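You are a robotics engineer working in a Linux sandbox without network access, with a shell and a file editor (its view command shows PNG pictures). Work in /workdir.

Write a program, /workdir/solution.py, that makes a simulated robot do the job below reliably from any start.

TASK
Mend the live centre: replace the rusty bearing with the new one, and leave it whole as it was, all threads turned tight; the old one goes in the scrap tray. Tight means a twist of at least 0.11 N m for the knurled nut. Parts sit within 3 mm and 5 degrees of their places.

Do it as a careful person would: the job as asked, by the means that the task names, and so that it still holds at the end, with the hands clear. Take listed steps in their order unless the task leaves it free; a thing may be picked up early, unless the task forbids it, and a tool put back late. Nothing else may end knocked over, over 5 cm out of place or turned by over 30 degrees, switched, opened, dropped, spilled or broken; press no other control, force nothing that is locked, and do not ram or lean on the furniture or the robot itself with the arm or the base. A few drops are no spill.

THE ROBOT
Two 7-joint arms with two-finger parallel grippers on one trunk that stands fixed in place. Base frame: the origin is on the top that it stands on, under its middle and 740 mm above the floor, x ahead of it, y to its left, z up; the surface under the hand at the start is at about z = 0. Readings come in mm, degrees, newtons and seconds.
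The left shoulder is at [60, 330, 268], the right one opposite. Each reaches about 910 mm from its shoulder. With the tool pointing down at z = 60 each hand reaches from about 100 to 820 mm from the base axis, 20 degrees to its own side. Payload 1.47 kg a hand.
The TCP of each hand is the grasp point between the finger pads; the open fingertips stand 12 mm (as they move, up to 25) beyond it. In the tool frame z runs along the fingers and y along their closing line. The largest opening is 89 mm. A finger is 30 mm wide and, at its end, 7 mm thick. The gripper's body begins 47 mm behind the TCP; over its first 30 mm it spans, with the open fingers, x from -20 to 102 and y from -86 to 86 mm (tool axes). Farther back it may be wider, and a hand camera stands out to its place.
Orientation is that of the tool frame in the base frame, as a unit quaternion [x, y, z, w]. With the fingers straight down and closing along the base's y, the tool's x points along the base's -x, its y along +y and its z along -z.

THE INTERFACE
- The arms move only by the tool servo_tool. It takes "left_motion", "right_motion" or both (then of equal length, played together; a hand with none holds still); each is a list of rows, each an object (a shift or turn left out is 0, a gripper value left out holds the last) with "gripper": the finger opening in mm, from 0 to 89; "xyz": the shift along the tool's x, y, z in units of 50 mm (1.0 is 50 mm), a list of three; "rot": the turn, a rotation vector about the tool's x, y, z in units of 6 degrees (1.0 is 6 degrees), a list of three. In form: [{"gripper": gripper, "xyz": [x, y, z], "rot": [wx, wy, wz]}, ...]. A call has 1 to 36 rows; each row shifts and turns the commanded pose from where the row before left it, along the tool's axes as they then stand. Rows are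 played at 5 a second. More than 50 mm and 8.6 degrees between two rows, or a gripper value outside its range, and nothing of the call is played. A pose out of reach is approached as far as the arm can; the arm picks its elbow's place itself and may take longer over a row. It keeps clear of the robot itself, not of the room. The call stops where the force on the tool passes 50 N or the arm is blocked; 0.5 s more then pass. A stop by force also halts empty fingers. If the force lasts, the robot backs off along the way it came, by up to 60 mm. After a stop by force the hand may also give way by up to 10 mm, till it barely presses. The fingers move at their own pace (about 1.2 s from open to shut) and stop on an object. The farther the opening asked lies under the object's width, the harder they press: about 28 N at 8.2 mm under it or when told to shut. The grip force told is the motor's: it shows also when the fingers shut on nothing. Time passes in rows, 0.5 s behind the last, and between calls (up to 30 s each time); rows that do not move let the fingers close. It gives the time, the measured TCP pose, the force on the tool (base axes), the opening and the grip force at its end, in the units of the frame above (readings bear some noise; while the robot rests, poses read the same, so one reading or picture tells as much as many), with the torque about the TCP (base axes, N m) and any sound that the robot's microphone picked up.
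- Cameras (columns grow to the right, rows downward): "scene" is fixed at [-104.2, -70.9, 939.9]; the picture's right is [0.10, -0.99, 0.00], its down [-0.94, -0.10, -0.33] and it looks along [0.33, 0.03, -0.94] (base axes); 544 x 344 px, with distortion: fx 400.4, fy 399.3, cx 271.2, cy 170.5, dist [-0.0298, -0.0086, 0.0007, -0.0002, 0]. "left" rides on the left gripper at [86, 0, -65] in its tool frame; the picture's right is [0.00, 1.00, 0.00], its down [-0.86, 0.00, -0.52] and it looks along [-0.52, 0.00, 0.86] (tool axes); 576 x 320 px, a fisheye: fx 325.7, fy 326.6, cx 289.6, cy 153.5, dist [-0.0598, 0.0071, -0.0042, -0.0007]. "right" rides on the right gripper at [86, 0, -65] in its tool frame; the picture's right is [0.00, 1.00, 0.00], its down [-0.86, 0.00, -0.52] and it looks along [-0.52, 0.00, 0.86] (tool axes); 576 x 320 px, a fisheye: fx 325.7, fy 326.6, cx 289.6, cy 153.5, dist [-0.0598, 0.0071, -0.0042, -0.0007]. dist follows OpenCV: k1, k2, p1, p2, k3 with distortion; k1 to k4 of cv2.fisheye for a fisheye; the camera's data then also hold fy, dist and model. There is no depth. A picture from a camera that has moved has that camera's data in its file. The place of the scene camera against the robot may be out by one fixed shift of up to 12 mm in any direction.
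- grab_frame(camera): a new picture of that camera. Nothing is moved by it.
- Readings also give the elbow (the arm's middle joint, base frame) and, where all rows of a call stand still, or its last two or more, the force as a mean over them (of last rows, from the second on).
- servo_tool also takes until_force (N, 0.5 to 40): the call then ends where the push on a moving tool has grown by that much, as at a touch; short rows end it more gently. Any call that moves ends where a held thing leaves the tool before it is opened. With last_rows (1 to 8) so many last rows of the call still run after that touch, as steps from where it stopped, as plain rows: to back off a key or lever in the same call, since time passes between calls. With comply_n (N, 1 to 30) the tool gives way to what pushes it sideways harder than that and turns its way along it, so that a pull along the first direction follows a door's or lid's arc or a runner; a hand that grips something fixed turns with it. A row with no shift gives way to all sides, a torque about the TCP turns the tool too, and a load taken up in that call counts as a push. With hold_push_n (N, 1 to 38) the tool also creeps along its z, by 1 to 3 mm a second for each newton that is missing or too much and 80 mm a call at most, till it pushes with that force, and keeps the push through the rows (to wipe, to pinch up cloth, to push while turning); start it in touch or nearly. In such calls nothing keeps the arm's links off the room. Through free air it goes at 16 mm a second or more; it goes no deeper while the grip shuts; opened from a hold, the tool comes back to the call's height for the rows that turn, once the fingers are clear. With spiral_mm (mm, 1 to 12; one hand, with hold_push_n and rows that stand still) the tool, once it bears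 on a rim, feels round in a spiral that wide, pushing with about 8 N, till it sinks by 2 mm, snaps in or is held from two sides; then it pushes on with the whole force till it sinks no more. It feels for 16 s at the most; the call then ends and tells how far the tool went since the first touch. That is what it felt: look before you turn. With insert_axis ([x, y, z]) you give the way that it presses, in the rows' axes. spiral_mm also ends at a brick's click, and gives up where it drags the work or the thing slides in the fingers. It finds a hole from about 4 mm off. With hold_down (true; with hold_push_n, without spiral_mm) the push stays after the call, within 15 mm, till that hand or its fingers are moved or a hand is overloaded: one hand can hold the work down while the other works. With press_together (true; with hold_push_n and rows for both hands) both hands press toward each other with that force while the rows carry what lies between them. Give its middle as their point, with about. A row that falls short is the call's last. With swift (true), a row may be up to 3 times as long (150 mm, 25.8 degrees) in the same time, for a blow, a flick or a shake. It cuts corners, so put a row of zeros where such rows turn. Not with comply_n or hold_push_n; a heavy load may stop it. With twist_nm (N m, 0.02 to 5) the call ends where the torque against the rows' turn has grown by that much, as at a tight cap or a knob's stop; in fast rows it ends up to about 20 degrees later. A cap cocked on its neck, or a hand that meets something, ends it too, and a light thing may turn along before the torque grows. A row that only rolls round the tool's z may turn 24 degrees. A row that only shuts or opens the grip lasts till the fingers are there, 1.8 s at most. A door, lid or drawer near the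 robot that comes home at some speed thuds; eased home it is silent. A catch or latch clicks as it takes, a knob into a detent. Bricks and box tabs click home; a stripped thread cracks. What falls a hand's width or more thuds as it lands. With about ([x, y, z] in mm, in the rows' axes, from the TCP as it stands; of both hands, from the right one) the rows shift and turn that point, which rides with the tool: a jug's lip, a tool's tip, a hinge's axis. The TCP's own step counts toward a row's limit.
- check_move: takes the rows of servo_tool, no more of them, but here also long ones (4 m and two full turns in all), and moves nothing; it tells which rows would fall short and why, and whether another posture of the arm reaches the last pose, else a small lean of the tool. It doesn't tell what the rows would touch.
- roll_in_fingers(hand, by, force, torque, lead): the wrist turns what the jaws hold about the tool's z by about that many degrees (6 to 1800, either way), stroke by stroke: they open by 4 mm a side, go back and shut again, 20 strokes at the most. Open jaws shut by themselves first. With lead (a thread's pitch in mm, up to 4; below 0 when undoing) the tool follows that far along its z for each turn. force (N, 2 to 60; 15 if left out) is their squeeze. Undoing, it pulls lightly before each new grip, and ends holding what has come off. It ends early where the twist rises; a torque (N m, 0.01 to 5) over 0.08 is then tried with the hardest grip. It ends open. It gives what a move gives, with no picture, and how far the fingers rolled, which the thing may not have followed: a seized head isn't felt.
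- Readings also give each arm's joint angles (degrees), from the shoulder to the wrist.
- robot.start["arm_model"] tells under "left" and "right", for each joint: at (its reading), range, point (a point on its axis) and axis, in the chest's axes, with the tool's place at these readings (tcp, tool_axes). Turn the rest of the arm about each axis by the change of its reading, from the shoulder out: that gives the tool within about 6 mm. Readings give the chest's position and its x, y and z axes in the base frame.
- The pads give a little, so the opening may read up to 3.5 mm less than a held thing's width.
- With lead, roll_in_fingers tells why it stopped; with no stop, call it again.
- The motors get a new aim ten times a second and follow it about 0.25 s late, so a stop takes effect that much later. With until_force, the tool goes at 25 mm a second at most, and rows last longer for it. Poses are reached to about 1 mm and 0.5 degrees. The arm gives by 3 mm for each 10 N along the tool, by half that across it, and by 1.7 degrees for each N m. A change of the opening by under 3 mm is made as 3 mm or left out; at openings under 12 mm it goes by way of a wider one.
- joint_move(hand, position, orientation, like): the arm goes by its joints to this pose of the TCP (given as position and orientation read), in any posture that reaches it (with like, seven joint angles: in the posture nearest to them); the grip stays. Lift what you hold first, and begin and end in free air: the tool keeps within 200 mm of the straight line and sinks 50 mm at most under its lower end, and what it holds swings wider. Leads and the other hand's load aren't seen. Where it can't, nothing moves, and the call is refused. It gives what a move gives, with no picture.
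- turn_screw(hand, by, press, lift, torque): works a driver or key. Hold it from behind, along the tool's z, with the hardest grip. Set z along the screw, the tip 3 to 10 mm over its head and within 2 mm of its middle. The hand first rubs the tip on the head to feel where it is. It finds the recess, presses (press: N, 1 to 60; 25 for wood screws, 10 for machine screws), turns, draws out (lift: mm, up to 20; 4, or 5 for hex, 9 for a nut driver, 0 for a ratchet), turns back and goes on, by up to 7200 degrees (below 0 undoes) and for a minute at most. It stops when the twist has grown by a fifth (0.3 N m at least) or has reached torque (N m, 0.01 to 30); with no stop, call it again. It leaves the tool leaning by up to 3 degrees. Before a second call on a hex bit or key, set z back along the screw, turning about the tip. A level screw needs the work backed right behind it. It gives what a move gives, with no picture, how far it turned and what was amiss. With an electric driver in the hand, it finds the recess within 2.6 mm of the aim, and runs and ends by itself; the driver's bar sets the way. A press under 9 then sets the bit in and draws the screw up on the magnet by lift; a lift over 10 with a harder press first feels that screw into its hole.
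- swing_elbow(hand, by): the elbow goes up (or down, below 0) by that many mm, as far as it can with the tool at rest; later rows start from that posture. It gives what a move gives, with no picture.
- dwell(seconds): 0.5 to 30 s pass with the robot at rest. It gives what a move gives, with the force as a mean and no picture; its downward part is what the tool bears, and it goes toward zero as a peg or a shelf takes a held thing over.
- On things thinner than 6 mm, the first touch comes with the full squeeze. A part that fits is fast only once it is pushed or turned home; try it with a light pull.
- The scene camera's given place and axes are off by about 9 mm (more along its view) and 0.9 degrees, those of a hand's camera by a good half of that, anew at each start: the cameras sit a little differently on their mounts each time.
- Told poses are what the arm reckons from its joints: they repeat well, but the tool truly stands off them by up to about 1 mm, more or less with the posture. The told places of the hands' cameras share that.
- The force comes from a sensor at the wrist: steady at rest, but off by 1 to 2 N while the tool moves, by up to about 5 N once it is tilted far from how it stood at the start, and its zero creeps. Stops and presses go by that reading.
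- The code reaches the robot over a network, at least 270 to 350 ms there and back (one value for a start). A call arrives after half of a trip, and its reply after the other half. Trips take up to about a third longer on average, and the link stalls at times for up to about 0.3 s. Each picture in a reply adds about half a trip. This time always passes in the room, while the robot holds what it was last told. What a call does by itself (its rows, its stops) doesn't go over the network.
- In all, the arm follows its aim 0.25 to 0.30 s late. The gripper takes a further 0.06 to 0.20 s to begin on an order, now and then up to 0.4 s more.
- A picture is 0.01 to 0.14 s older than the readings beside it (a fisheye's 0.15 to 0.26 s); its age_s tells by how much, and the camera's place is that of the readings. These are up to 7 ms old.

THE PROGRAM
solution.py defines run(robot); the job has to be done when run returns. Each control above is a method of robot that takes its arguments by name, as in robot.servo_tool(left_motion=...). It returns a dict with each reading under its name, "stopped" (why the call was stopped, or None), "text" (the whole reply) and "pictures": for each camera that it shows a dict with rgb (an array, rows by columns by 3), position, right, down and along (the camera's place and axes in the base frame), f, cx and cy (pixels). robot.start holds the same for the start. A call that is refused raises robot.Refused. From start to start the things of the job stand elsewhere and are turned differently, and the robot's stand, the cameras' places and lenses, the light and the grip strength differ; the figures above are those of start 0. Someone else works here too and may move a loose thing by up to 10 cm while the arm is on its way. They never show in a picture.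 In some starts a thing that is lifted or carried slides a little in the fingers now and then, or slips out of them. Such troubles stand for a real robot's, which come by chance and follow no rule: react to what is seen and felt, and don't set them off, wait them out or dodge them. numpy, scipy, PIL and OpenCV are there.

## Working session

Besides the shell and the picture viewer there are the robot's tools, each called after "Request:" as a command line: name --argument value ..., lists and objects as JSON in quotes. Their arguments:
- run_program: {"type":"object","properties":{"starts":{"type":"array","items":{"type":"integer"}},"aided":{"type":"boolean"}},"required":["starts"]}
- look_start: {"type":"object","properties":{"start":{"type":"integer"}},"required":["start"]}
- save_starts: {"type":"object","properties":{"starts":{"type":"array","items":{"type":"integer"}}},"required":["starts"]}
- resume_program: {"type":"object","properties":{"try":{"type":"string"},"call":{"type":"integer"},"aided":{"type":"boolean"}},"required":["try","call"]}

Start 0 reads:
t: 0.0
left_position: [366.4, 138.3, 307.7]
left_orientation: [0.0, 1.0, 0.0, 0.0]
left_contact_force: [0.0, 0.0, 0.0]
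left_ft_torque: [0.0, 0.0, 0.0]
left_opening: 88.8
left_grip_force: 0.2
left_joint angles: [61.4, -25.5, -23.9, 126.1, -10.2, 77.7, -138.2]
left_elbow: [39.1, 412.9, 552.9]
right_position: [352.1, -172.3, 326.3]
right_orientation: [0.0, 1.0, -0.001, 0.0]
right_contact_force: [0.0, 0.0, 0.0]
right_ft_torque: [0.0, 0.0, 0.0]
right_opening: 88.8
right_grip_force: 0.0
right_joint angles: [61.5, -32.3, -24.8, 127.2, -13.1, 82.9, -138.1]
right_elbow: [23.9, -443.0, 541.0]
chest position: [-0.0, 0.1, 267.9]
chest axes: [[1.0, 0.0, 0.0], [0.0, 1.0, 0.0], [0.0, 0.0, 1.0]]
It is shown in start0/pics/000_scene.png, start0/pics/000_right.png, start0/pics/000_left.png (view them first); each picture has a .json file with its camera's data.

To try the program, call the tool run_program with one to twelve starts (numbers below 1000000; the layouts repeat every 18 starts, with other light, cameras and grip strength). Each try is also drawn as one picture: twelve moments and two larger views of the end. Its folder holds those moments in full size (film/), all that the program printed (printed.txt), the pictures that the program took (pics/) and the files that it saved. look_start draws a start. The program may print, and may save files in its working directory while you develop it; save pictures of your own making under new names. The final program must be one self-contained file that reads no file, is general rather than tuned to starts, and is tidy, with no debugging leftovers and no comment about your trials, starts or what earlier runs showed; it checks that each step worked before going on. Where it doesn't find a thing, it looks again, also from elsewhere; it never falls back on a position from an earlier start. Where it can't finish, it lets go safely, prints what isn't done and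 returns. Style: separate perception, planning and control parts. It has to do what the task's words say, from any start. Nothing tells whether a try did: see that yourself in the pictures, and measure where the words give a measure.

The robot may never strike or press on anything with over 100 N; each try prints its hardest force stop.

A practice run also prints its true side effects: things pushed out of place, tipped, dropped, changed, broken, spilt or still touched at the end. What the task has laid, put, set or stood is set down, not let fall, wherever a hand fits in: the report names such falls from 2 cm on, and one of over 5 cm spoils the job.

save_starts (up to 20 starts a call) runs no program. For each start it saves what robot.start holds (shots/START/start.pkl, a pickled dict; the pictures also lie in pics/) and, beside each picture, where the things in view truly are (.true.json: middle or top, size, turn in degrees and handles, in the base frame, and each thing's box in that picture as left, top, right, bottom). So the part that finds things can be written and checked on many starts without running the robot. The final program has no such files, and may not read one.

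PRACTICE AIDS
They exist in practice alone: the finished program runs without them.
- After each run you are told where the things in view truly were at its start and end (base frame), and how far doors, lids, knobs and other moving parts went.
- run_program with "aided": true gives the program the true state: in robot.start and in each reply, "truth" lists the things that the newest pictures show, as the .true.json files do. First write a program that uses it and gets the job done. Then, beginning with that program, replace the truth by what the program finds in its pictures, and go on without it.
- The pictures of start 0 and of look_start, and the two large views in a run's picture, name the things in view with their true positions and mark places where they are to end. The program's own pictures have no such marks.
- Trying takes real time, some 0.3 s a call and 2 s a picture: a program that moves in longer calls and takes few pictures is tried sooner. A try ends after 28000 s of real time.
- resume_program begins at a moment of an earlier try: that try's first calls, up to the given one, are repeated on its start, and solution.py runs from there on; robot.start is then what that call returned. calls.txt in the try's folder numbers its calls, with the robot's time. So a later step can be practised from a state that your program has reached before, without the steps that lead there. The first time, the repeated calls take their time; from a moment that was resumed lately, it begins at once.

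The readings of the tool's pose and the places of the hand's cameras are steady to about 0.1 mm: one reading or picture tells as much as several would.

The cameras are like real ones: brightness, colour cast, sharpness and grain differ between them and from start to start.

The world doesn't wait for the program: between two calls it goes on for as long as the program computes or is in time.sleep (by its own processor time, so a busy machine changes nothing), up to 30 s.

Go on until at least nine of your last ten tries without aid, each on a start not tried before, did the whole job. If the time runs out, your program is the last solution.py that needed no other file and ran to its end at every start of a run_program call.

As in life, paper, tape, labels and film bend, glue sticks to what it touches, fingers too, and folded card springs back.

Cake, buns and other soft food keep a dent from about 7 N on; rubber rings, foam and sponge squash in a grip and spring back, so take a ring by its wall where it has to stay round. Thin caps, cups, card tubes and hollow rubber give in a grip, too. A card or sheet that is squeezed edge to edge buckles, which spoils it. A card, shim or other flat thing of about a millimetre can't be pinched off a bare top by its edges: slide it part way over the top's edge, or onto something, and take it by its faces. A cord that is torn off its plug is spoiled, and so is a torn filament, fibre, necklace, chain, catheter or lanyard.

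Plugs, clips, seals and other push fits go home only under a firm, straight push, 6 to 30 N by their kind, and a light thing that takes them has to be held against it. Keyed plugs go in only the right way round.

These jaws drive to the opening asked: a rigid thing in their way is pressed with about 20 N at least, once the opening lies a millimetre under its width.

```bash
cd /workdir; ls -laR . | head -60; cat start0/pics/*.json; nproc; free -g; python3 -c "import numpy, scipy, cv2, PIL; print(numpy.__version__, scipy.__version__, cv2.__version__, PIL.__version__)"; pip list 2>/dev/null
```

```text
.:
total 16
drwxr-xr-x  4 agent agent 4096 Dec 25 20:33 .
drwxr-xr-x 22 root  root  4096 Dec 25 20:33 ..
drwxr-xr-x  2 agent agent 4096 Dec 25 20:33 pics
drwxr-xr-x  3 agent agent 4096 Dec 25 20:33 start0

./pics:
total 8
drwxr-xr-x 2 agent agent 4096 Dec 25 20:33 .
drwxr-xr-x 4 agent agent 4096 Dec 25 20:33 ..

./start0:
total 12
drwxr-xr-x 3 agent agent 4096 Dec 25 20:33 .
drwxr-xr-x 4 agent agent 4096 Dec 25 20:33 ..
drwxr-xr-x 2 agent agent 4096 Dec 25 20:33 pics

./start0/pics:
total 716
drwxr-xr-x 2 agent agent   4096 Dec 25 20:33 .
drwxr-xr-x 3 agent agent   4096 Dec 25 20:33 ..
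-rw-r--r-- 1 agent agent    270 Jan  1  1970 000_left.json
-rw-r--r-- 1 agent agent 260522 Jan  1  1970 000_left.png
-rw-r--r-- 1 agent agent    272 Jan  1  1970 000_right.json
-rw-r--r-- 1 agent agent 207971 Jan  1  1970 000_right.png
-rw-r--r-- 1 agent agent    275 Jan  1  1970 000_scene.json
-rw-r--r-- 1 agent agent 239056 Jan  1  1970 000_scene.png
{"position": [280.2, 138.7, 371.7], "right": [-0.0007, 1.0, 0.0002], "down": [0.8568, 0.0005, 0.5156], "along": [0.5156, 0.0005, -0.8568], "f": 325.7, "cx": 289.6, "cy": 153.5, "fy": 326.6, "dist": [-0.0598, 0.0071, -0.0042, -0.0007], "model": "fisheye", "age_s": 0.232}{"position": [264.4, -172.4, 391.6], "right": [-0.0006, 1.0, -0.0014], "down": [0.8569, 0.0013, 0.5154], "along": [0.5154, -0.001, -0.8569], "f": 325.7, "cx": 289.6, "cy": 153.5, "fy": 326.6, "dist": [-0.0598, 0.0071, -0.0042, -0.0007], "model": "fisheye", "age_s": 0.205}{"position": [-104.2, -70.9, 939.9], "right": [0.1016, -0.9948, 0.0], "down": [-0.9396, -0.096, -0.3285], "along": [0.3268, 0.0334, -0.9445], "f": 400.4, "cx": 271.2, "cy": 170.5, "fy": 399.3, "dist": [-0.0298, -0.0086, 0.0007, -0.0002, 0], "model": "radial", "age_s": 0.082}2
               total        used        free      shared  buff/cache   available
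Mem:               3           0           3           0           0           3
Swap:              0           0           0
2.3.5 1.16.1 4.12.0 12.3.0
```

View /workdir/start0/pics/000_scene.png

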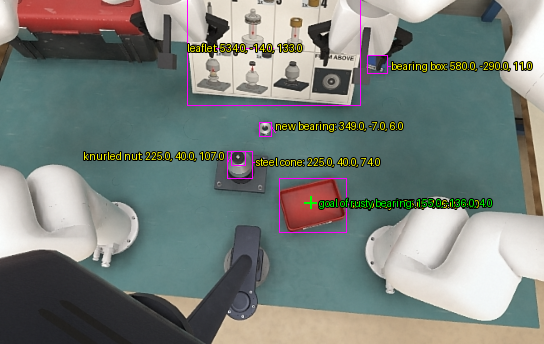

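View /workdir/start0/pics/000_right.png

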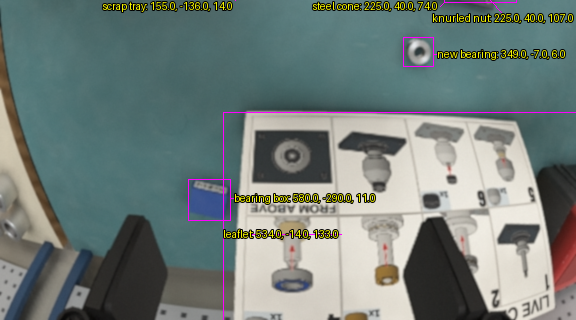

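View /workdir/start0/pics/000_left.png

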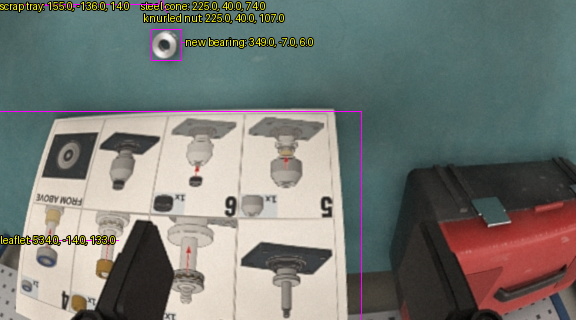

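Request:
save_starts --starts '[0,1,2,3,4,5,6,7,8,9,10,11,12,13,14,15,16,17]'

```text
shots/0: start.pkl, pics/000_scene.true.json, pics/000_right.true.json, pics/000_left.true.json
shots/1: start.pkl, pics/000_scene.true.json, pics/000_right.true.json, pics/000_left.true.json
shots/2: start.pkl, pics/000_scene.true.json, pics/000_right.true.json, pics/000_left.true.json
shots/3: start.pkl, pics/000_scene.true.json, pics/000_right.true.json, pics/000_left.true.json
shots/4: start.pkl, pics/000_scene.true.json, pics/000_right.true.json, pics/000_left.true.json
shots/5: start.pkl, pics/000_scene.true.json, pics/000_right.true.json, pics/000_left.true.json
shots/6: start.pkl, pics/000_scene.true.json, pics/000_right.true.json, pics/000_left.true.json
shots/7: start.pkl, pics/000_scene.true.json, pics/000_right.true.json, pics/000_left.true.json
shots/8: start.pkl, pics/000_scene.true.json, pics/000_right.true.json, pics/000_left.true.json
shots/9: start.pkl, pics/000_scene.true.json, pics/000_right.true.json, pics/000_left.true.json
shots/10: start.pkl, pics/000_scene.true.json, pics/000_right.true.json, pics/000_left.true.json
shots/11: start.pkl, pics/000_scene.true.json, pics/000_right.true.json, pics/000_left.true.json
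shots/12: start.pkl, pics/000_scene.true.json, pics/000_right.true.json, pics/000_left.true.json
shots/13: start.pkl, pics/000_scene.true.json, pics/000_right.true.json, pics/000_left.true.json
shots/14: start.pkl, pics/000_scene.true.json, pics/000_right.true.json, pics/000_left.true.json
shots/15: start.pkl, pics/000_scene.true.json, pics/000_right.true.json, pics/000_left.true.json
shots/16: start.pkl, pics/000_scene.true.json, pics/000_right.true.json, pics/000_left.true.json
shots/17: start.pkl, pics/000_scene.true.json, pics/000_right.true.json, pics/000_left.true.json
```

Request:
look_start --start 1

```text
t: 0.0
left_position: [390.1, -33.2, 306.2]
left_orientation: [0.0, 1.0, 0.0, 0.0]
left_contact_force: [0.0, 0.0, 0.0]
left_ft_torque: [0.0, 0.0, 0.0]
left_opening: 89.0
left_grip_force: 0.0
left_joint angles: [43.4, 2.2, 4.4, 101.5, -0.2, 76.3, -132.1]
left_elbow: [103.0, 283.0, 559.0]
right_position: [391.5, -507.1, 296.9]
right_orientation: [0.0, 1.0, 0.0, -0.001]
right_contact_force: [0.0, 0.0, 0.0]
right_ft_torque: [0.0, 0.0, 0.0]
right_opening: 89.0
right_grip_force: 0.1
right_joint angles: [-64.4, -23.7, 30.4, 125.3, 12.0, 75.8, 140.8]
right_elbow: [51.1, -249.9, 555.1]
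chest position: [0.1, 0.0, 267.9]
chest axes: [[1.0, 0.0004, 0.0], [-0.0004, 1.0, 0.0], [0.0, 0.0, 1.0]]
pictures: runs/002_start1/pics/000_scene.png, runs/002_start1/pics/000_right.png, runs/002_start1/pics/000_left.png
```

```bash
cd /workdir; ls shots/0 shots/0/pics; for s in 0 1 2; do cat shots/$s/pics/000_scene.true.json; echo; done; python3 -c "
import pickle
d=pickle.load(open('shots/0/start.pkl','rb'))
for k,v in d.items():
    if k=='pictures':
        for c,p in v.items(): print(c,{a:(b if a!='rgb' else b.shape) for a,b in p.items()})
    else: print(k,v)
"
python3 -c "
import cv2, numpy as np
ims=[cv2.imread(f'shots/{s}/pics/000_scene.png') for s in range(18)]
for k in range(2):
    m=np.vstack([np.hstack(ims[k*9+r*3:k*9+r*3+3]) for r in range(3)])
    cv2.imwrite(f'pics/scenes{k}.png',m)
"
```

```text
shots/0:
pics
start.pkl

shots/0/pics:
000_left.json
000_left.png
000_left.true.json
000_right.json
000_right.png
000_right.true.json
000_scene.json
000_scene.png
000_scene.true.json
{"time_s": 0.0, "things": [{"name": "new bearing", "centre": [349.0, -7.0, 6.0], "size": [32.0, 32.0, 12.0], "yaw": -149.0, "tilt": 0, "foot_top_z": [0.0, 12.0], "box": [259, 122, 271, 136]}, {"name": "steel cone", "centre": [225.0, 40.0, 74.0], "size": [57.0, 57.0, 47.0], "yaw": -90.0, "tilt": 0, "foot_top_z": [51.0, 98.0], "box": [227, 151, 252, 178]}, {"name": "knurled nut", "centre": [225.0, 40.0, 107.0], "size": [27.0, 27.0, 16.0], "yaw": -90.0, "tilt": 0, "foot_top_z": [99.0, 115.0], "box": [231, 151, 245, 165]}, {"name": "centre scrap", "top": [155.0, -136.0, 4.0], "size": [134.0, 94.0], "yaw": -71.0}, {"name": "leaflet", "centre": [534.0, -14.0, 133.0], "size": [420.0, 193.0, 265.0], "yaw": -90.0, "tilt": 0, "foot_top_z": [0.0, 265.0], "box": [187, -8, 360, 105]}, {"name":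 "scrap tray", "centre": [155.0, -136.0, 14.0], "size": [140.0, 100.0, 28.0], "yaw": -71.0, "tilt": 0, "foot_top_z": [0.0, 28.0], "box": [279, 178, 346, 232]}, {"name": "bearing box", "centre": [580.0, -290.0, 11.0], "size": [56.0, 50.0, 22.0], "yaw": -104.0, "tilt": 0, "foot_top_z": [0.0, 22.0], "box": [367, 55, 387, 73]}]}
{"time_s": 0.0, "things": [{"name": "new bearing", "centre": [309.0, -140.0, 6.0], "size": [32.0, 32.0, 12.0], "yaw": -7.0, "tilt": 0, "foot_top_z": [0.0, 12.0], "box": [242, 275, 260, 288]}, {"name": "steel cone", "centre": [175.0, -110.0, 74.0], "size": [57.0, 57.0, 47.0], "yaw": -90.0, "tilt": 0, "foot_top_z": [51.0, 98.0], "box": [310, 237, 344, 272]}, {"name": "knurled nut", "centre": [175.0, -110.0, 107.0], "size": [27.0, 27.0, 16.0], "yaw": -90.0, "tilt": 0, "foot_top_z": [99.0, 115.0], "box": [318, 227, 336, 241]}, {"name": "centre scrap", "top": [260.0, -341.0, 4.0], "size": [134.0, 94.0], "yaw": -116.0}, {"name": "leaflet", "centre": [508.0, -102.0, 133.0], "size": [420.0, 193.0, 265.0], "yaw": -105.0, "tilt": 0, "foot_top_z": [0.0, 265.0], "box": [-6, 132, 230, 348]}, {"name": "bearing box", "centre": [530.0, -440.0, 11.0], "size": [56.0, 50.0, 22.0], "yaw": -104.0, "tilt": 0, "foot_top_z": [0.0, 22.0]}, {"name": "scrap tray", "centre": [260.0, -341.0, 14.0], "size": [140.0, 100.0, 28.0], "yaw": -116.0, "tilt": 0, "foot_top_z": [0.0, 28.0], "box": [245, 223, 309, 259]}]}
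{"time_s": 0.0, "things": [{"name": "new bearing", "centre": [379.0, 218.0, 6.0], "size": [32.0, 32.0, 12.0], "yaw": -165.0, "tilt": 0, "foot_top_z": [0.0, 12.0], "box": [218, 233, 230, 244]}, {"name": "steel cone", "centre": [329.0, 293.0, 74.0], "size": [57.0, 57.0, 47.0], "yaw": -135.0, "tilt": 0, "foot_top_z": [51.0, 98.0], "box": [242, 212, 265, 237]}, {"name": "knurled nut", "centre": [329.0, 293.0, 107.0], "size": [27.0, 27.0, 16.0], "yaw": -135.0, "tilt": 0, "foot_top_z": [99.0, 115.0], "box": [247, 207, 259, 217]}, {"name": "centre scrap", "top": [116.0, 138.0, 4.0], "size": [134.0, 94.0], "yaw": 111.0}, {"name": "leaflet", "centre": [518.0, 144.0, 133.0], "size": [420.0, 193.0, 265.0], "yaw": -138.0, "tilt": 0, "foot_top_z": [0.0, 265.0], "box": [76, 121, 227, 300]}, {"name": "bearing box", "centre": [346.0, -191.0, 11.0], "size": [56.0, 50.0, 22.0], "yaw": -149.0, "tilt": 0, "foot_top_z": [0.0, 22.0]}]}
stopped None
text t: 0.0
left_position: [366.4, 138.3, 307.7]
left_orientation: [0.0, 1.0, 0.0, 0.0]
left_contact_force: [0.0, 0.0, 0.0]
left_ft_torque: [0.0, 0.0, 0.0]
left_opening: 88.8
left_grip_force: 0.2
left_joint angles: [61.4, -25.5, -23.9, 126.1, -10.2, 77.7, -138.2]
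left_elbow: [39.1, 412.9, 552.9]
right_position: [352.1, -172.3, 326.3]
right_orientation: [0.0, 1.0, -0.001, 0.0]
right_contact_force: [0.0, 0.0, 0.0]
right_ft_torque: [0.0, 0.0, 0.0]
right_opening: 88.8
right_grip_force: 0.0
right_joint angles: [61.5, -32.3, -24.8, 127.2, -13.1, 82.9, -138.1]
right_elbow: [23.9, -443.0, 541.0]
chest position: [-0.0, 0.1, 267.9]
chest axes: [[1.0, 0.0, 0.0], [0.0, 1.0, 0.0], [0.0, 0.0, 1.0]]
t 0.0
left_position [366.4, 138.3, 307.7]
left_orientation [0.0, 1.0, 0.0, 0.0]
left_contact_force [0.0, 0.0, 0.0]
left_ft_torque [0.0, 0.0, 0.0]
left_opening 88.8
left_grip_force 0.2
left_joint angles [61.4, -25.5, -23.9, 126.1, -10.2, 77.7, -138.2]
left_elbow [39.1, 412.9, 552.9]
right_position [352.1, -172.3, 326.3]
right_orientation [0.0, 1.0, -0.001, 0.0]
right_contact_force [0.0, 0.0, 0.0]
right_ft_torque [0.0, 0.0, 0.0]
right_opening 88.8
right_grip_force 0.0
right_joint angles [61.5, -32.3, -24.8, 127.2, -13.1, 82.9, -138.1]
right_elbow [23.9, -443.0, 541.0]
chest position [-0.0, 0.1, 267.9]
chest axes [[1.0, 0.0, 0.0], [0.0, 1.0, 0.0], [0.0, 0.0, 1.0]]
scene {'position': array([-104.2,  -70.9,  939.9]), 'right': array([ 0.1016, -0.9948,  0.    ]), 'down': array([-0.9396, -0.096 , -0.3285]), 'along': array([ 0.3268,  0.0334, -0.9445]), 'f': 400.4, 'cx': 271.2, 'cy': 170.5, 'fy': 399.3, 'dist': array([-0.0298, -0.0086,  0.0007, -0.0002,  0.    ]), 'model': 'radial', 'age_s': 0.082, 'rgb': (344, 544, 3)}
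right {'position': array([ 264.4, -172.4,  391.6]), 'right': array([-6.0e-04,  1.0e+00, -1.4e-03]), 'down': array([0.8569, 0.0013, 0.5154]), 'along': array([ 0.5154, -0.001 , -0.8569]), 'f': 325.7, 'cx': 289.6, 'cy': 153.5, 'fy': 326.6, 'dist': array([-0.0598,  0.0071, -0.0042, -0.0007]), 'model': 'fisheye', 'age_s': 0.205, 'rgb': (320, 576, 3)}
left {'position': array([280.2, 138.7, 371.7]), 'right': array([-7.e-04,  1.e+00,  2.e-04]), 'down': array([8.568e-01, 5.000e-04, 5.156e-01]), 'along': array([ 5.156e-01,  5.000e-04, -8.568e-01]), 'f': 325.7, 'cx': 289.6, 'cy': 153.5, 'fy': 326.6, 'dist': array([-0.0598,  0.0071, -0.0042, -0.0007]), 'model': 'fisheye', 'age_s': 0.232, 'rgb': (320, 576, 3)}
arm_model {'left': {'at': [61.37, -25.47, -23.85, 126.08, -10.24, 77.66, -138.17], 'range': [[-175.0, 175.0], [-116.0, 118.0], [-175.0, 175.0], [-3.0, 181.0], [-175.0, 175.0], [-95.0, 178.0], [-175.0, 175.0]], 'point': [[60.0, 330.0, 0.0], [60.0, 330.0, 0.0], [-0.4, 440.6, 264.6], [39.0, 412.7, 285.2], [309.7, 189.0, 286.5], [309.7, 189.0, 286.5], [366.3, 138.3, 189.5]], 'axis': [[0.0, 0.0, -1.0], [0.8777, 0.4791, 0.0], [0.2061, -0.3775, -0.9028], [0.6278, 0.7587, -0.1739], [-0.7279, 0.6514, 0.2138], [0.6668, 0.7452, -0.0003], [0.0002, 0.0001, 1.0]], 'slides': [False, False, False, False, False, False, False], 'tcp': [366.3, 138.3, 39.7], 'tool_axes': [[-1.0, -0.0002, 0.0002], [-0.0002, 1.0, -0.0001], [-0.0002, -0.0001, -1.0]]}, 'right': {'at': [61.53, -32.31, -24.76, 127.23, -13.08, 82.9, -138.12], 'range': [[-175.0, 175.0], [-116.0, 118.0], [-175.0, 175.0], [-3.0, 181.0], [-175.0, 175.0], [-95.0, 178.0], [-175.0, 175.0]], 'point': [[60.0, -330.0, 0.0], [60.0, -330.0, 0.0], [-14.6, -467.7, 247.7], [23.9, -442.7, 273.2], [295.5, -222.5, 305.3], [295.5, -222.5, 305.3], [352.1, -171.9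, 208.2]], 'axis': [[0.0, 0.0, 1.0], [-0.8791, 0.4767, 0.0], [-0.2548, -0.4698, 0.8452], [-0.6296, 0.744, 0.2238], [0.7386, 0.6625, -0.1249], [-0.6678, 0.7443, -0.0008], [-0.0004, -0.0014, -1.0]], 'slides': [False, False, False, False, False, False, False], 'tcp': [352.0, -172.1, 58.4], 'tool_axes': [[-1.0, -0.0003, 0.0004], [-0.0003, 1.0, -0.0014], [-0.0004, -0.0014, -1.0]]}}
```

View /workdir/pics/scenes0.png

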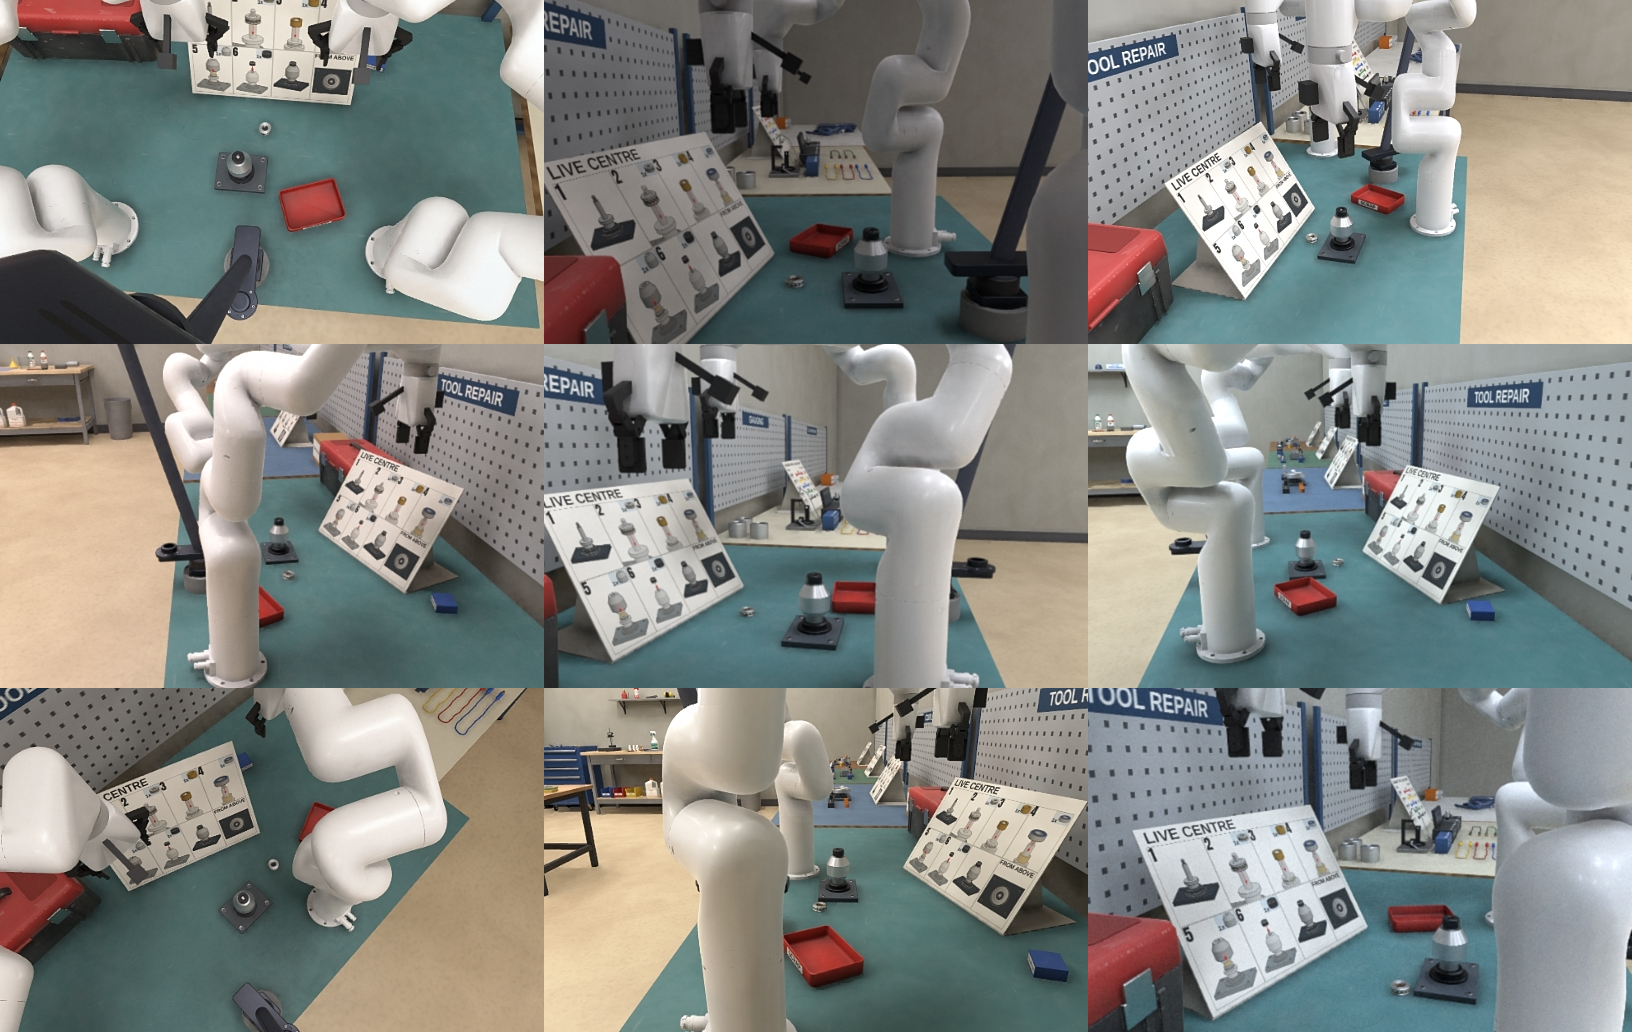

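View /workdir/pics/scenes1.png

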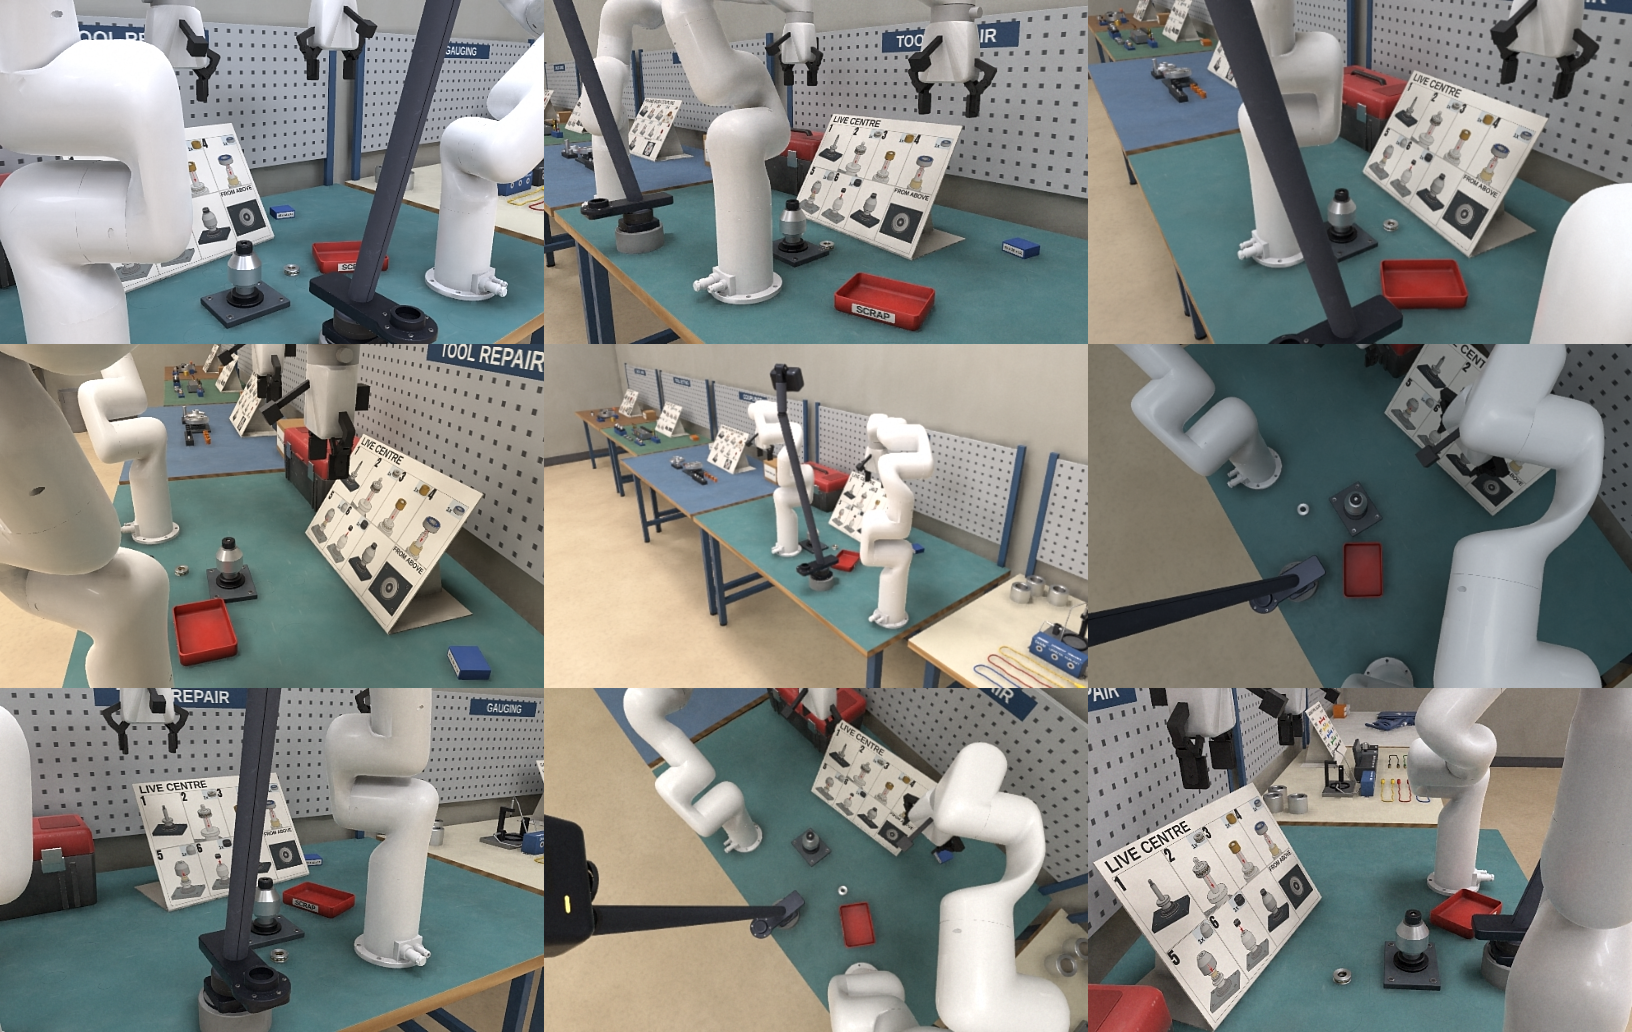

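```bash
cd /workdir; python3 -c "
import json,pickle,glob,numpy as np
for s in range(18):
    T={}
    for c in ['scene','left','right']:
        for t in json.load(open(f'shots/{s}/pics/000_{c}.true.json'))['things']:
            T[t['name']]=t
    d=pickle.load(open(f'shots/{s}/start.pkl','rb'))
    print(s,' | '.join(f\"{n}: {t.get('centre',t.get('top'))} {t['yaw']:.0f}\" for n,t in sorted(T.items()) if n not in('centre scrap','knurled nut')))
    print('    L',d['left_position'],d['left_joint angles'],'R',d['right_position'],d['right_joint angles'], 'cam',d['pictures']['scene']['position'], d['pictures']['scene']['f'],d['pictures']['left']['f'],d['pictures']['right']['f'], d['chest position'])
    print('    sizes',{n:t['size'] for n,t in T.items() if n in ('new bearing','steel cone','knurled nut','scrap tray')})
"
python3 -c "
import cv2, numpy as np
ims=[np.hstack([cv2.imread(f'shots/{s}/pics/000_left.png'),cv2.imread(f'shots/{s}/pics/000_right.png')]) for s in range(18)]
for k in range(2):
    m=np.vstack([np.hstack([cv2.resize(i,None,fx=.5,fy=.5,interpolation=cv2.INTER_AREA) for i in ims[k*9+r*3:k*9+r*3+3]]) for r in range(3)])
    cv2.imwrite(f'pics/hands{k}.png',m)
cv2.imwrite('pics/hands.png',np.vstack([cv2.imread(f'pics/hands{k}.png') for k in range(2)]))
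"
```

```text
0 bearing box: [580.0, -290.0, 11.0] -104 | leaflet: [534.0, -14.0, 133.0] -90 | new bearing: [349.0, -7.0, 6.0] -149 | scrap tray: [155.0, -136.0, 14.0] -71 | steel cone: [225.0, 40.0, 74.0] -90
    L [366.4, 138.3, 307.7] [61.4, -25.5, -23.9, 126.1, -10.2, 77.7, -138.2] R [352.1, -172.3, 326.3] [61.5, -32.3, -24.8, 127.2, -13.1, 82.9, -138.1] cam [-104.2  -70.9  939.9] 400.4 325.7 325.7 [-0.0, 0.1, 267.9]
    sizes {'new bearing': [32.0, 32.0, 12.0], 'steel cone': [57.0, 57.0, 47.0], 'knurled nut': [27.0, 27.0, 16.0], 'scrap tray': [140.0, 100.0, 28.0]}
1 bearing box: [530.0, -440.0, 11.0] -104 | leaflet: [508.0, -102.0, 133.0] -105 | new bearing: [309.0, -140.0, 6.0] -7 | scrap tray: [260.0, -341.0, 14.0] -116 | steel cone: [175.0, -110.0, 74.0] -90
    L [390.1, -33.2, 306.2] [43.4, 2.2, 4.4, 101.5, -0.2, 76.3, -132.1] R [391.5, -507.1, 296.9] [-64.4, -23.7, 30.4, 125.3, 12.0, 75.8, 140.8] cam [258.8 610.7 343.2] 440.1 325.7 325.7 [0.1, 0.0, 267.9]
    sizes {'new bearing': [32.0, 32.0, 12.0], 'steel cone': [57.0, 57.0, 47.0], 'knurled nut': [27.0, 27.0, 16.0], 'scrap tray': [140.0, 100.0, 28.0]}
2 bearing box: [346.0, -191.0, 11.0] -149 | leaflet: [518.0, 144.0, 133.0] -138 | new bearing: [379.0, 218.0, 6.0] -165 | steel cone: [329.0, 293.0, 74.0] -135
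    L [433.2, 457.7, 364.3] [-57.4, -19.3, 31.4, 110.7, 9.9, 85.9, 151.8] R [390.5, 24.2, 387.5] [41.2, 2.7, 5.9, 87.6, -0.3, 89.9, -133.0] cam [ 796.8 1145.6  647.3] 449.5 325.7 325.7 [-0.2, 0.0, 268.2]
    sizes {'new bearing': [32.0, 32.0, 12.0], 'steel cone': [57.0, 57.0, 47.0], 'knurled nut': [27.0, 27.0, 16.0]}
3 bearing box: [580.0, -190.0, 11.0] -104 | leaflet: [536.0, 105.0, 133.0] -72 | new bearing: [230.0, 3.0, 6.0] -69 | steel cone: [225.0, 140.0, 74.0] -90
    L [339.7, 314.2, 388.2] [54.8, -45.7, -29.1, 121.4, -20.7, 99.8, -150.1] R [492.7, -85.9, 387.6] [6.2, 5.6, 25.1, 84.5, -2.4, 90.3, -148.8] cam [   18.1 -1044.8   635. ] 449.5 325.7 325.7 [0.1, -0.0, 267.8]
    sizes {'new bearing': [32.0, 32.0, 12.0], 'steel cone': [57.0, 57.0, 47.0], 'knurled nut': [27.0, 27.0, 16.0]}Traceback (most recent call last):
  File "<string>", line 9, in <module>
    print(s,' | '.join(f"{n}: {t.get('centre',t.get('top'))} {t['yaw']:.0f}" for n,t in sorted(T.items()) if n not in('centre scrap','knurled nut')))
            ~~~~~~~~~~^^^^^^^^^^^^^^^^^^^^^^^^^^^^^^^^^^^^^^^^^^^^^^^^^^^^^^^^^^^^^^^^^^^^^^^^^^^^^^^^^^^^^^^^^^^^^^^^^^^^^^^^^^^^^^^^^^^^^^^^^^^^^^
  File "<string>", line 9, in <genexpr>
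    print(s,' | '.join(f"{n}: {t.get('centre',t.get('top'))} {t['yaw']:.0f}" for n,t in sorted(T.items()) if n not in('centre scrap','knurled nut')))
                                                              ~^^^^^^^
KeyError: 'yaw'
```

View /workdir/pics/hands.png

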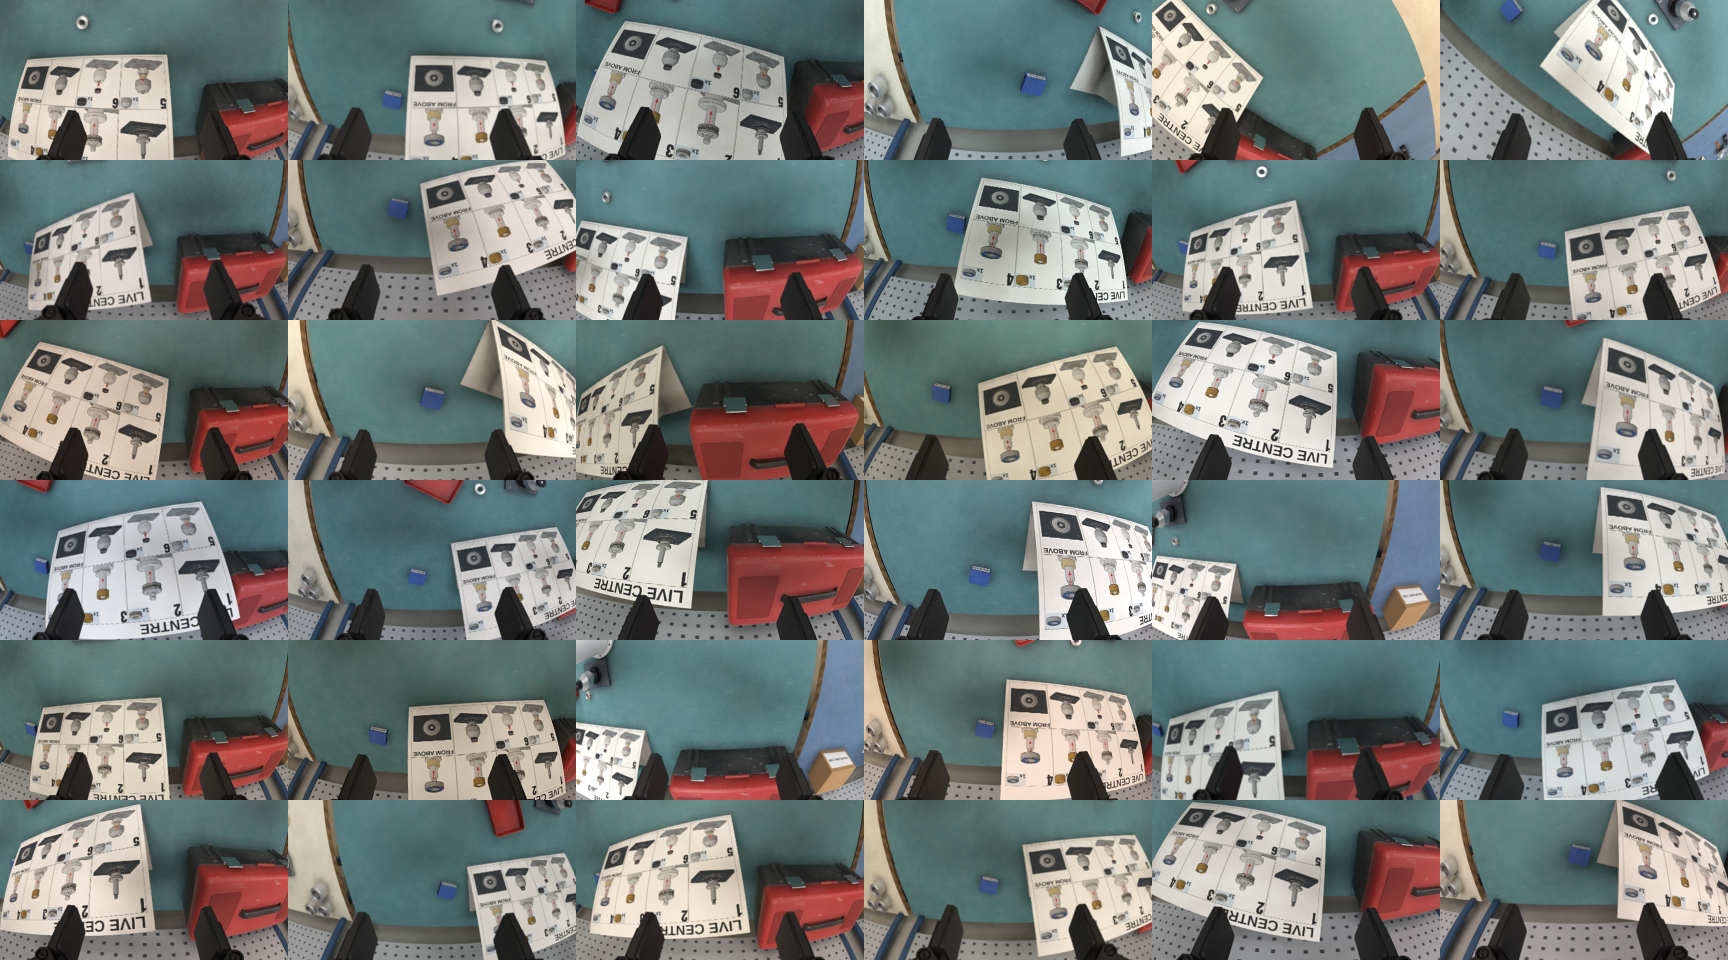

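```bash
cd /workdir; python3 -c "
import json,pickle,glob,numpy as np
for s in range(18):
    T={}
    for c in ['scene','left','right']:
        for t in json.load(open(f'shots/{s}/pics/000_{c}.true.json'))['things']:
            T[t['name']]=t
    d=pickle.load(open(f'shots/{s}/start.pkl','rb'))
    print(s,' | '.join(f\"{n[:9]}: {[int(v) for v in t.get('centre',t.get('top'))]} {t.get('yaw',0):.0f}\" for n,t in sorted(T.items()) if n not in('centre scrap','knurled nut','bearing box')))
    print('    L',d['left_position'],[int(v) for v in d['left_joint angles']],'R',d['right_position'],[int(v) for v in d['right_joint angles']])
"
python3 -c "
import cv2, numpy as np
a=cv2.imread('shots/8/pics/000_left.png')[::-1,::-1]
a=cv2.resize(a[20:320,180:576],None,fx=3.5,fy=3.5,interpolation=cv2.INTER_CUBIC)
cv2.imwrite('pics/leaf.png',a)
"
```

```text
0 leaflet: [534, -14, 133] -90 | new beari: [349, -7, 6] -149 | scrap tra: [155, -136, 14] -71 | steel con: [225, 40, 74] -90
    L [366.4, 138.3, 307.7] [61, -25, -23, 126, -10, 77, -138] R [352.1, -172.3, 326.3] [61, -32, -24, 127, -13, 82, -138]
1 leaflet: [508, -102, 133] -105 | new beari: [309, -140, 6] -7 | scrap tra: [260, -341, 14] -116 | steel con: [175, -110, 74] -90
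    L [390.1, -33.2, 306.2] [43, 2, 4, 101, 0, 76, -132] R [391.5, -507.1, 296.9] [-64, -23, 30, 125, 12, 75, 140]
2 leaflet: [518, 144, 133] -138 | new beari: [379, 218, 6] -165 | steel con: [329, 293, 74] -135
    L [433.2, 457.7, 364.3] [-57, -19, 31, 110, 9, 85, 151] R [390.5, 24.2, 387.5] [41, 2, 5, 87, 0, 89, -133]
3 leaflet: [536, 105, 133] -72 | new beari: [230, 3, 6] -69 | steel con: [225, 140, 74] -90
    L [339.7, 314.2, 388.2] [54, -45, -29, 121, -20, 99, -150] R [492.7, -85.9, 387.6] [6, 5, 25, 84, -2, 90, -148]
4 leaflet: [577, 88, 133] -100 | new beari: [379, 67, 6] -155 | steel con: [225, 140, 74] -90 | tool box: [620, 610, 62] -88 | tool box : [619, 610, 167] 0
    L [375.7, 401.6, 326.1] [-43, -33, 22, 128, 12, 83, 154] R [462.4, -24.7, 372.4] [25, 6, 12, 85, -1, 88, -141]
5 leaflet: [553, -1, 133] -76 | new beari: [318, 85, 6] 66 | scrap tra: [209, -151, 14] -67 | steel con: [225, 40, 74] -90
    L [347.7, 181.4, 393.2] [51, -29, -16, 116, -8, 92, -143] R [355.5, -164.5, 374.6] [64, -29, -25, 117, -12, 90, -137]
6 leaflet: [519, -186, 133] -109 | new beari: [257, -306, 6] -106 | scrap tra: [235, -494, 14] -68 | steel con: [225, -160, 74] -90
    L [390.9, -27.3, 365.3] [43, 2, 3, 91, 0, 85, -132] R [442.9, -495.0, 313.2] [-70, -16, 40, 115, 11, 77, 146]
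7 leaflet: [527, 205, 133] -72 | new beari: [133, 88, 6] 27 | steel con: [175, 190, 74] -90 | tool box: [570, 660, 62] -88 | tool box : [569, 660, 167] 0
    L [372.9, 520.6, 318.5] [-42, -22, 8, 123, 3, 78, 145] R [386.3, 64.4, 351.1] [40, 7, 11, 88, -1, 84, -128]
8 leaflet: [520, -30, 133] -106 | new beari: [246, 41, 6] 122 | scrap tra: [261, -264, 14] 21 | steel con: [175, -10, 74] -90 | tool box : [569, 460, 167] 0
    L [454.6, 84.7, 382.0] [29, -1, 2, 93, 0, 88, -148] R [388.9, -250.5, 315.7] [74, -42, -42, 126, -27, 87, -138]
9 leaflet: [509, 47, 133] -79 | new beari: [280, -100, 6] -91 | scrap tra: [251, -226, 14] -118 | steel con: [225, 40, 74] -90
    L [383.1, 81.3, 350.5] [37, -13, 0, 111, 0, 82, -142] R [319.8, -226.0, 387.2] [62, -42, -24, 122, -16, 97, -137]
10 leaflet: [484, -253, 133] -94 | new beari: [294, -291, 6] 95 | scrap tra: [186, -540, 14] -72 | steel con: [225, -260, 74] -90 | tool box: [620, 210, 62] -88 | tool box : [619, 210, 167] 0
    L [462.5, -8.9, 356.2] [29, 10, 12, 83, -2, 86, -138] R [383.1, -513.4, 310.1] [-63, -24, 28, 123, 11, 78, 139]
11 leaflet: [461, 300, 133] -95 | new beari: [286, 268, 6] -162 | scrap tra: [211, 85, 14] 147 | steel con: [175, 290, 74] -90 | tool box : [569, 760, 167] 0
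    L [186.0, 710.1, 374.1] [-70, -14, -1, 108, 0, 86, 108] R [387.0, 58.6, 353.3] [47, 6, 3, 89, 0, 84, -129]
12 leaflet: [565, 32, 133] -86 | new beari: [122, 116, 6] 164 | scrap tra: [155, -110, 14] -86 | steel con: [225, 40, 74] -90
    L [344.9, 185.3, 378.6] [63, -33, -24, 119, -13, 92, -137] R [371.6, -122.5, 325.3] [57, -21, -19, 121, -7, 79, -139]
13 leaflet: [480, 233, 133] -93 | new beari: [247, 212, 6] 8 | scrap tra: [195, 71, 14] 26 | steel con: [175, 290, 74] -90 | tool box : [569, 760, 167] 0
    L [185.9, 710.2, 350.3] [-68, -15, -2, 112, 0, 82, 108] R [318.6, 35.1, 366.3] [50, -5, 4, 100, 0, 85, -125]
14 leaflet: [582, 104, 133] -78 | new beari: [104, 162, 6] 29 | steel con: [225, 90, 74] -90 | tool box: [620, 560, 62] -88 | tool box : [619, 560, 167] 0
    L [385.2, 339.4, 297.5] [73, -57, -48, 130, -38, 94, -141] R [391.4, 11.3, 387.6] [41, 0, 4, 89, 0, 89, -134]
15 leaflet: [548, -207, 133] -79 | new beari: [126, -137, 6] -178 | scrap tra: [303, -335, 14] -158 | steel con: [225, -160, 74] -90 | tool box : [619, 310, 167] 0
    L [462.9, -11.5, 350.8] [31, 10, 10, 83, -1, 85, -138] R [352.4, -535.5, 389.0] [-56, -23, 15, 112, 6, 90, 138]
16 leaflet: [505, 137, 133] -81 | new beari: [208, -60, 6] 5 | scrap tra: [167, -179, 14] -121 | steel con: [225, 140, 74] -90 | tool box : [619, 610, 167] 0
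    L [394.5, 302.4, 377.9] [81, -49, -44, 114, -32, 102, -139] R [373.3, -118.2, 368.6] [54, -19, -16, 112, -5, 86, -140]
17 leaflet: [516, -63, 133] -105 | new beari: [295, 31, 6] 75 | steel con: [175, -10, 74] -90
    L [455.6, 82.2, 384.7] [27, -1, 4, 92, 0, 88, -148] R [434.0, -330.0, 356.7] [-96, -60, 51, 111, 46, 109, 134]
```

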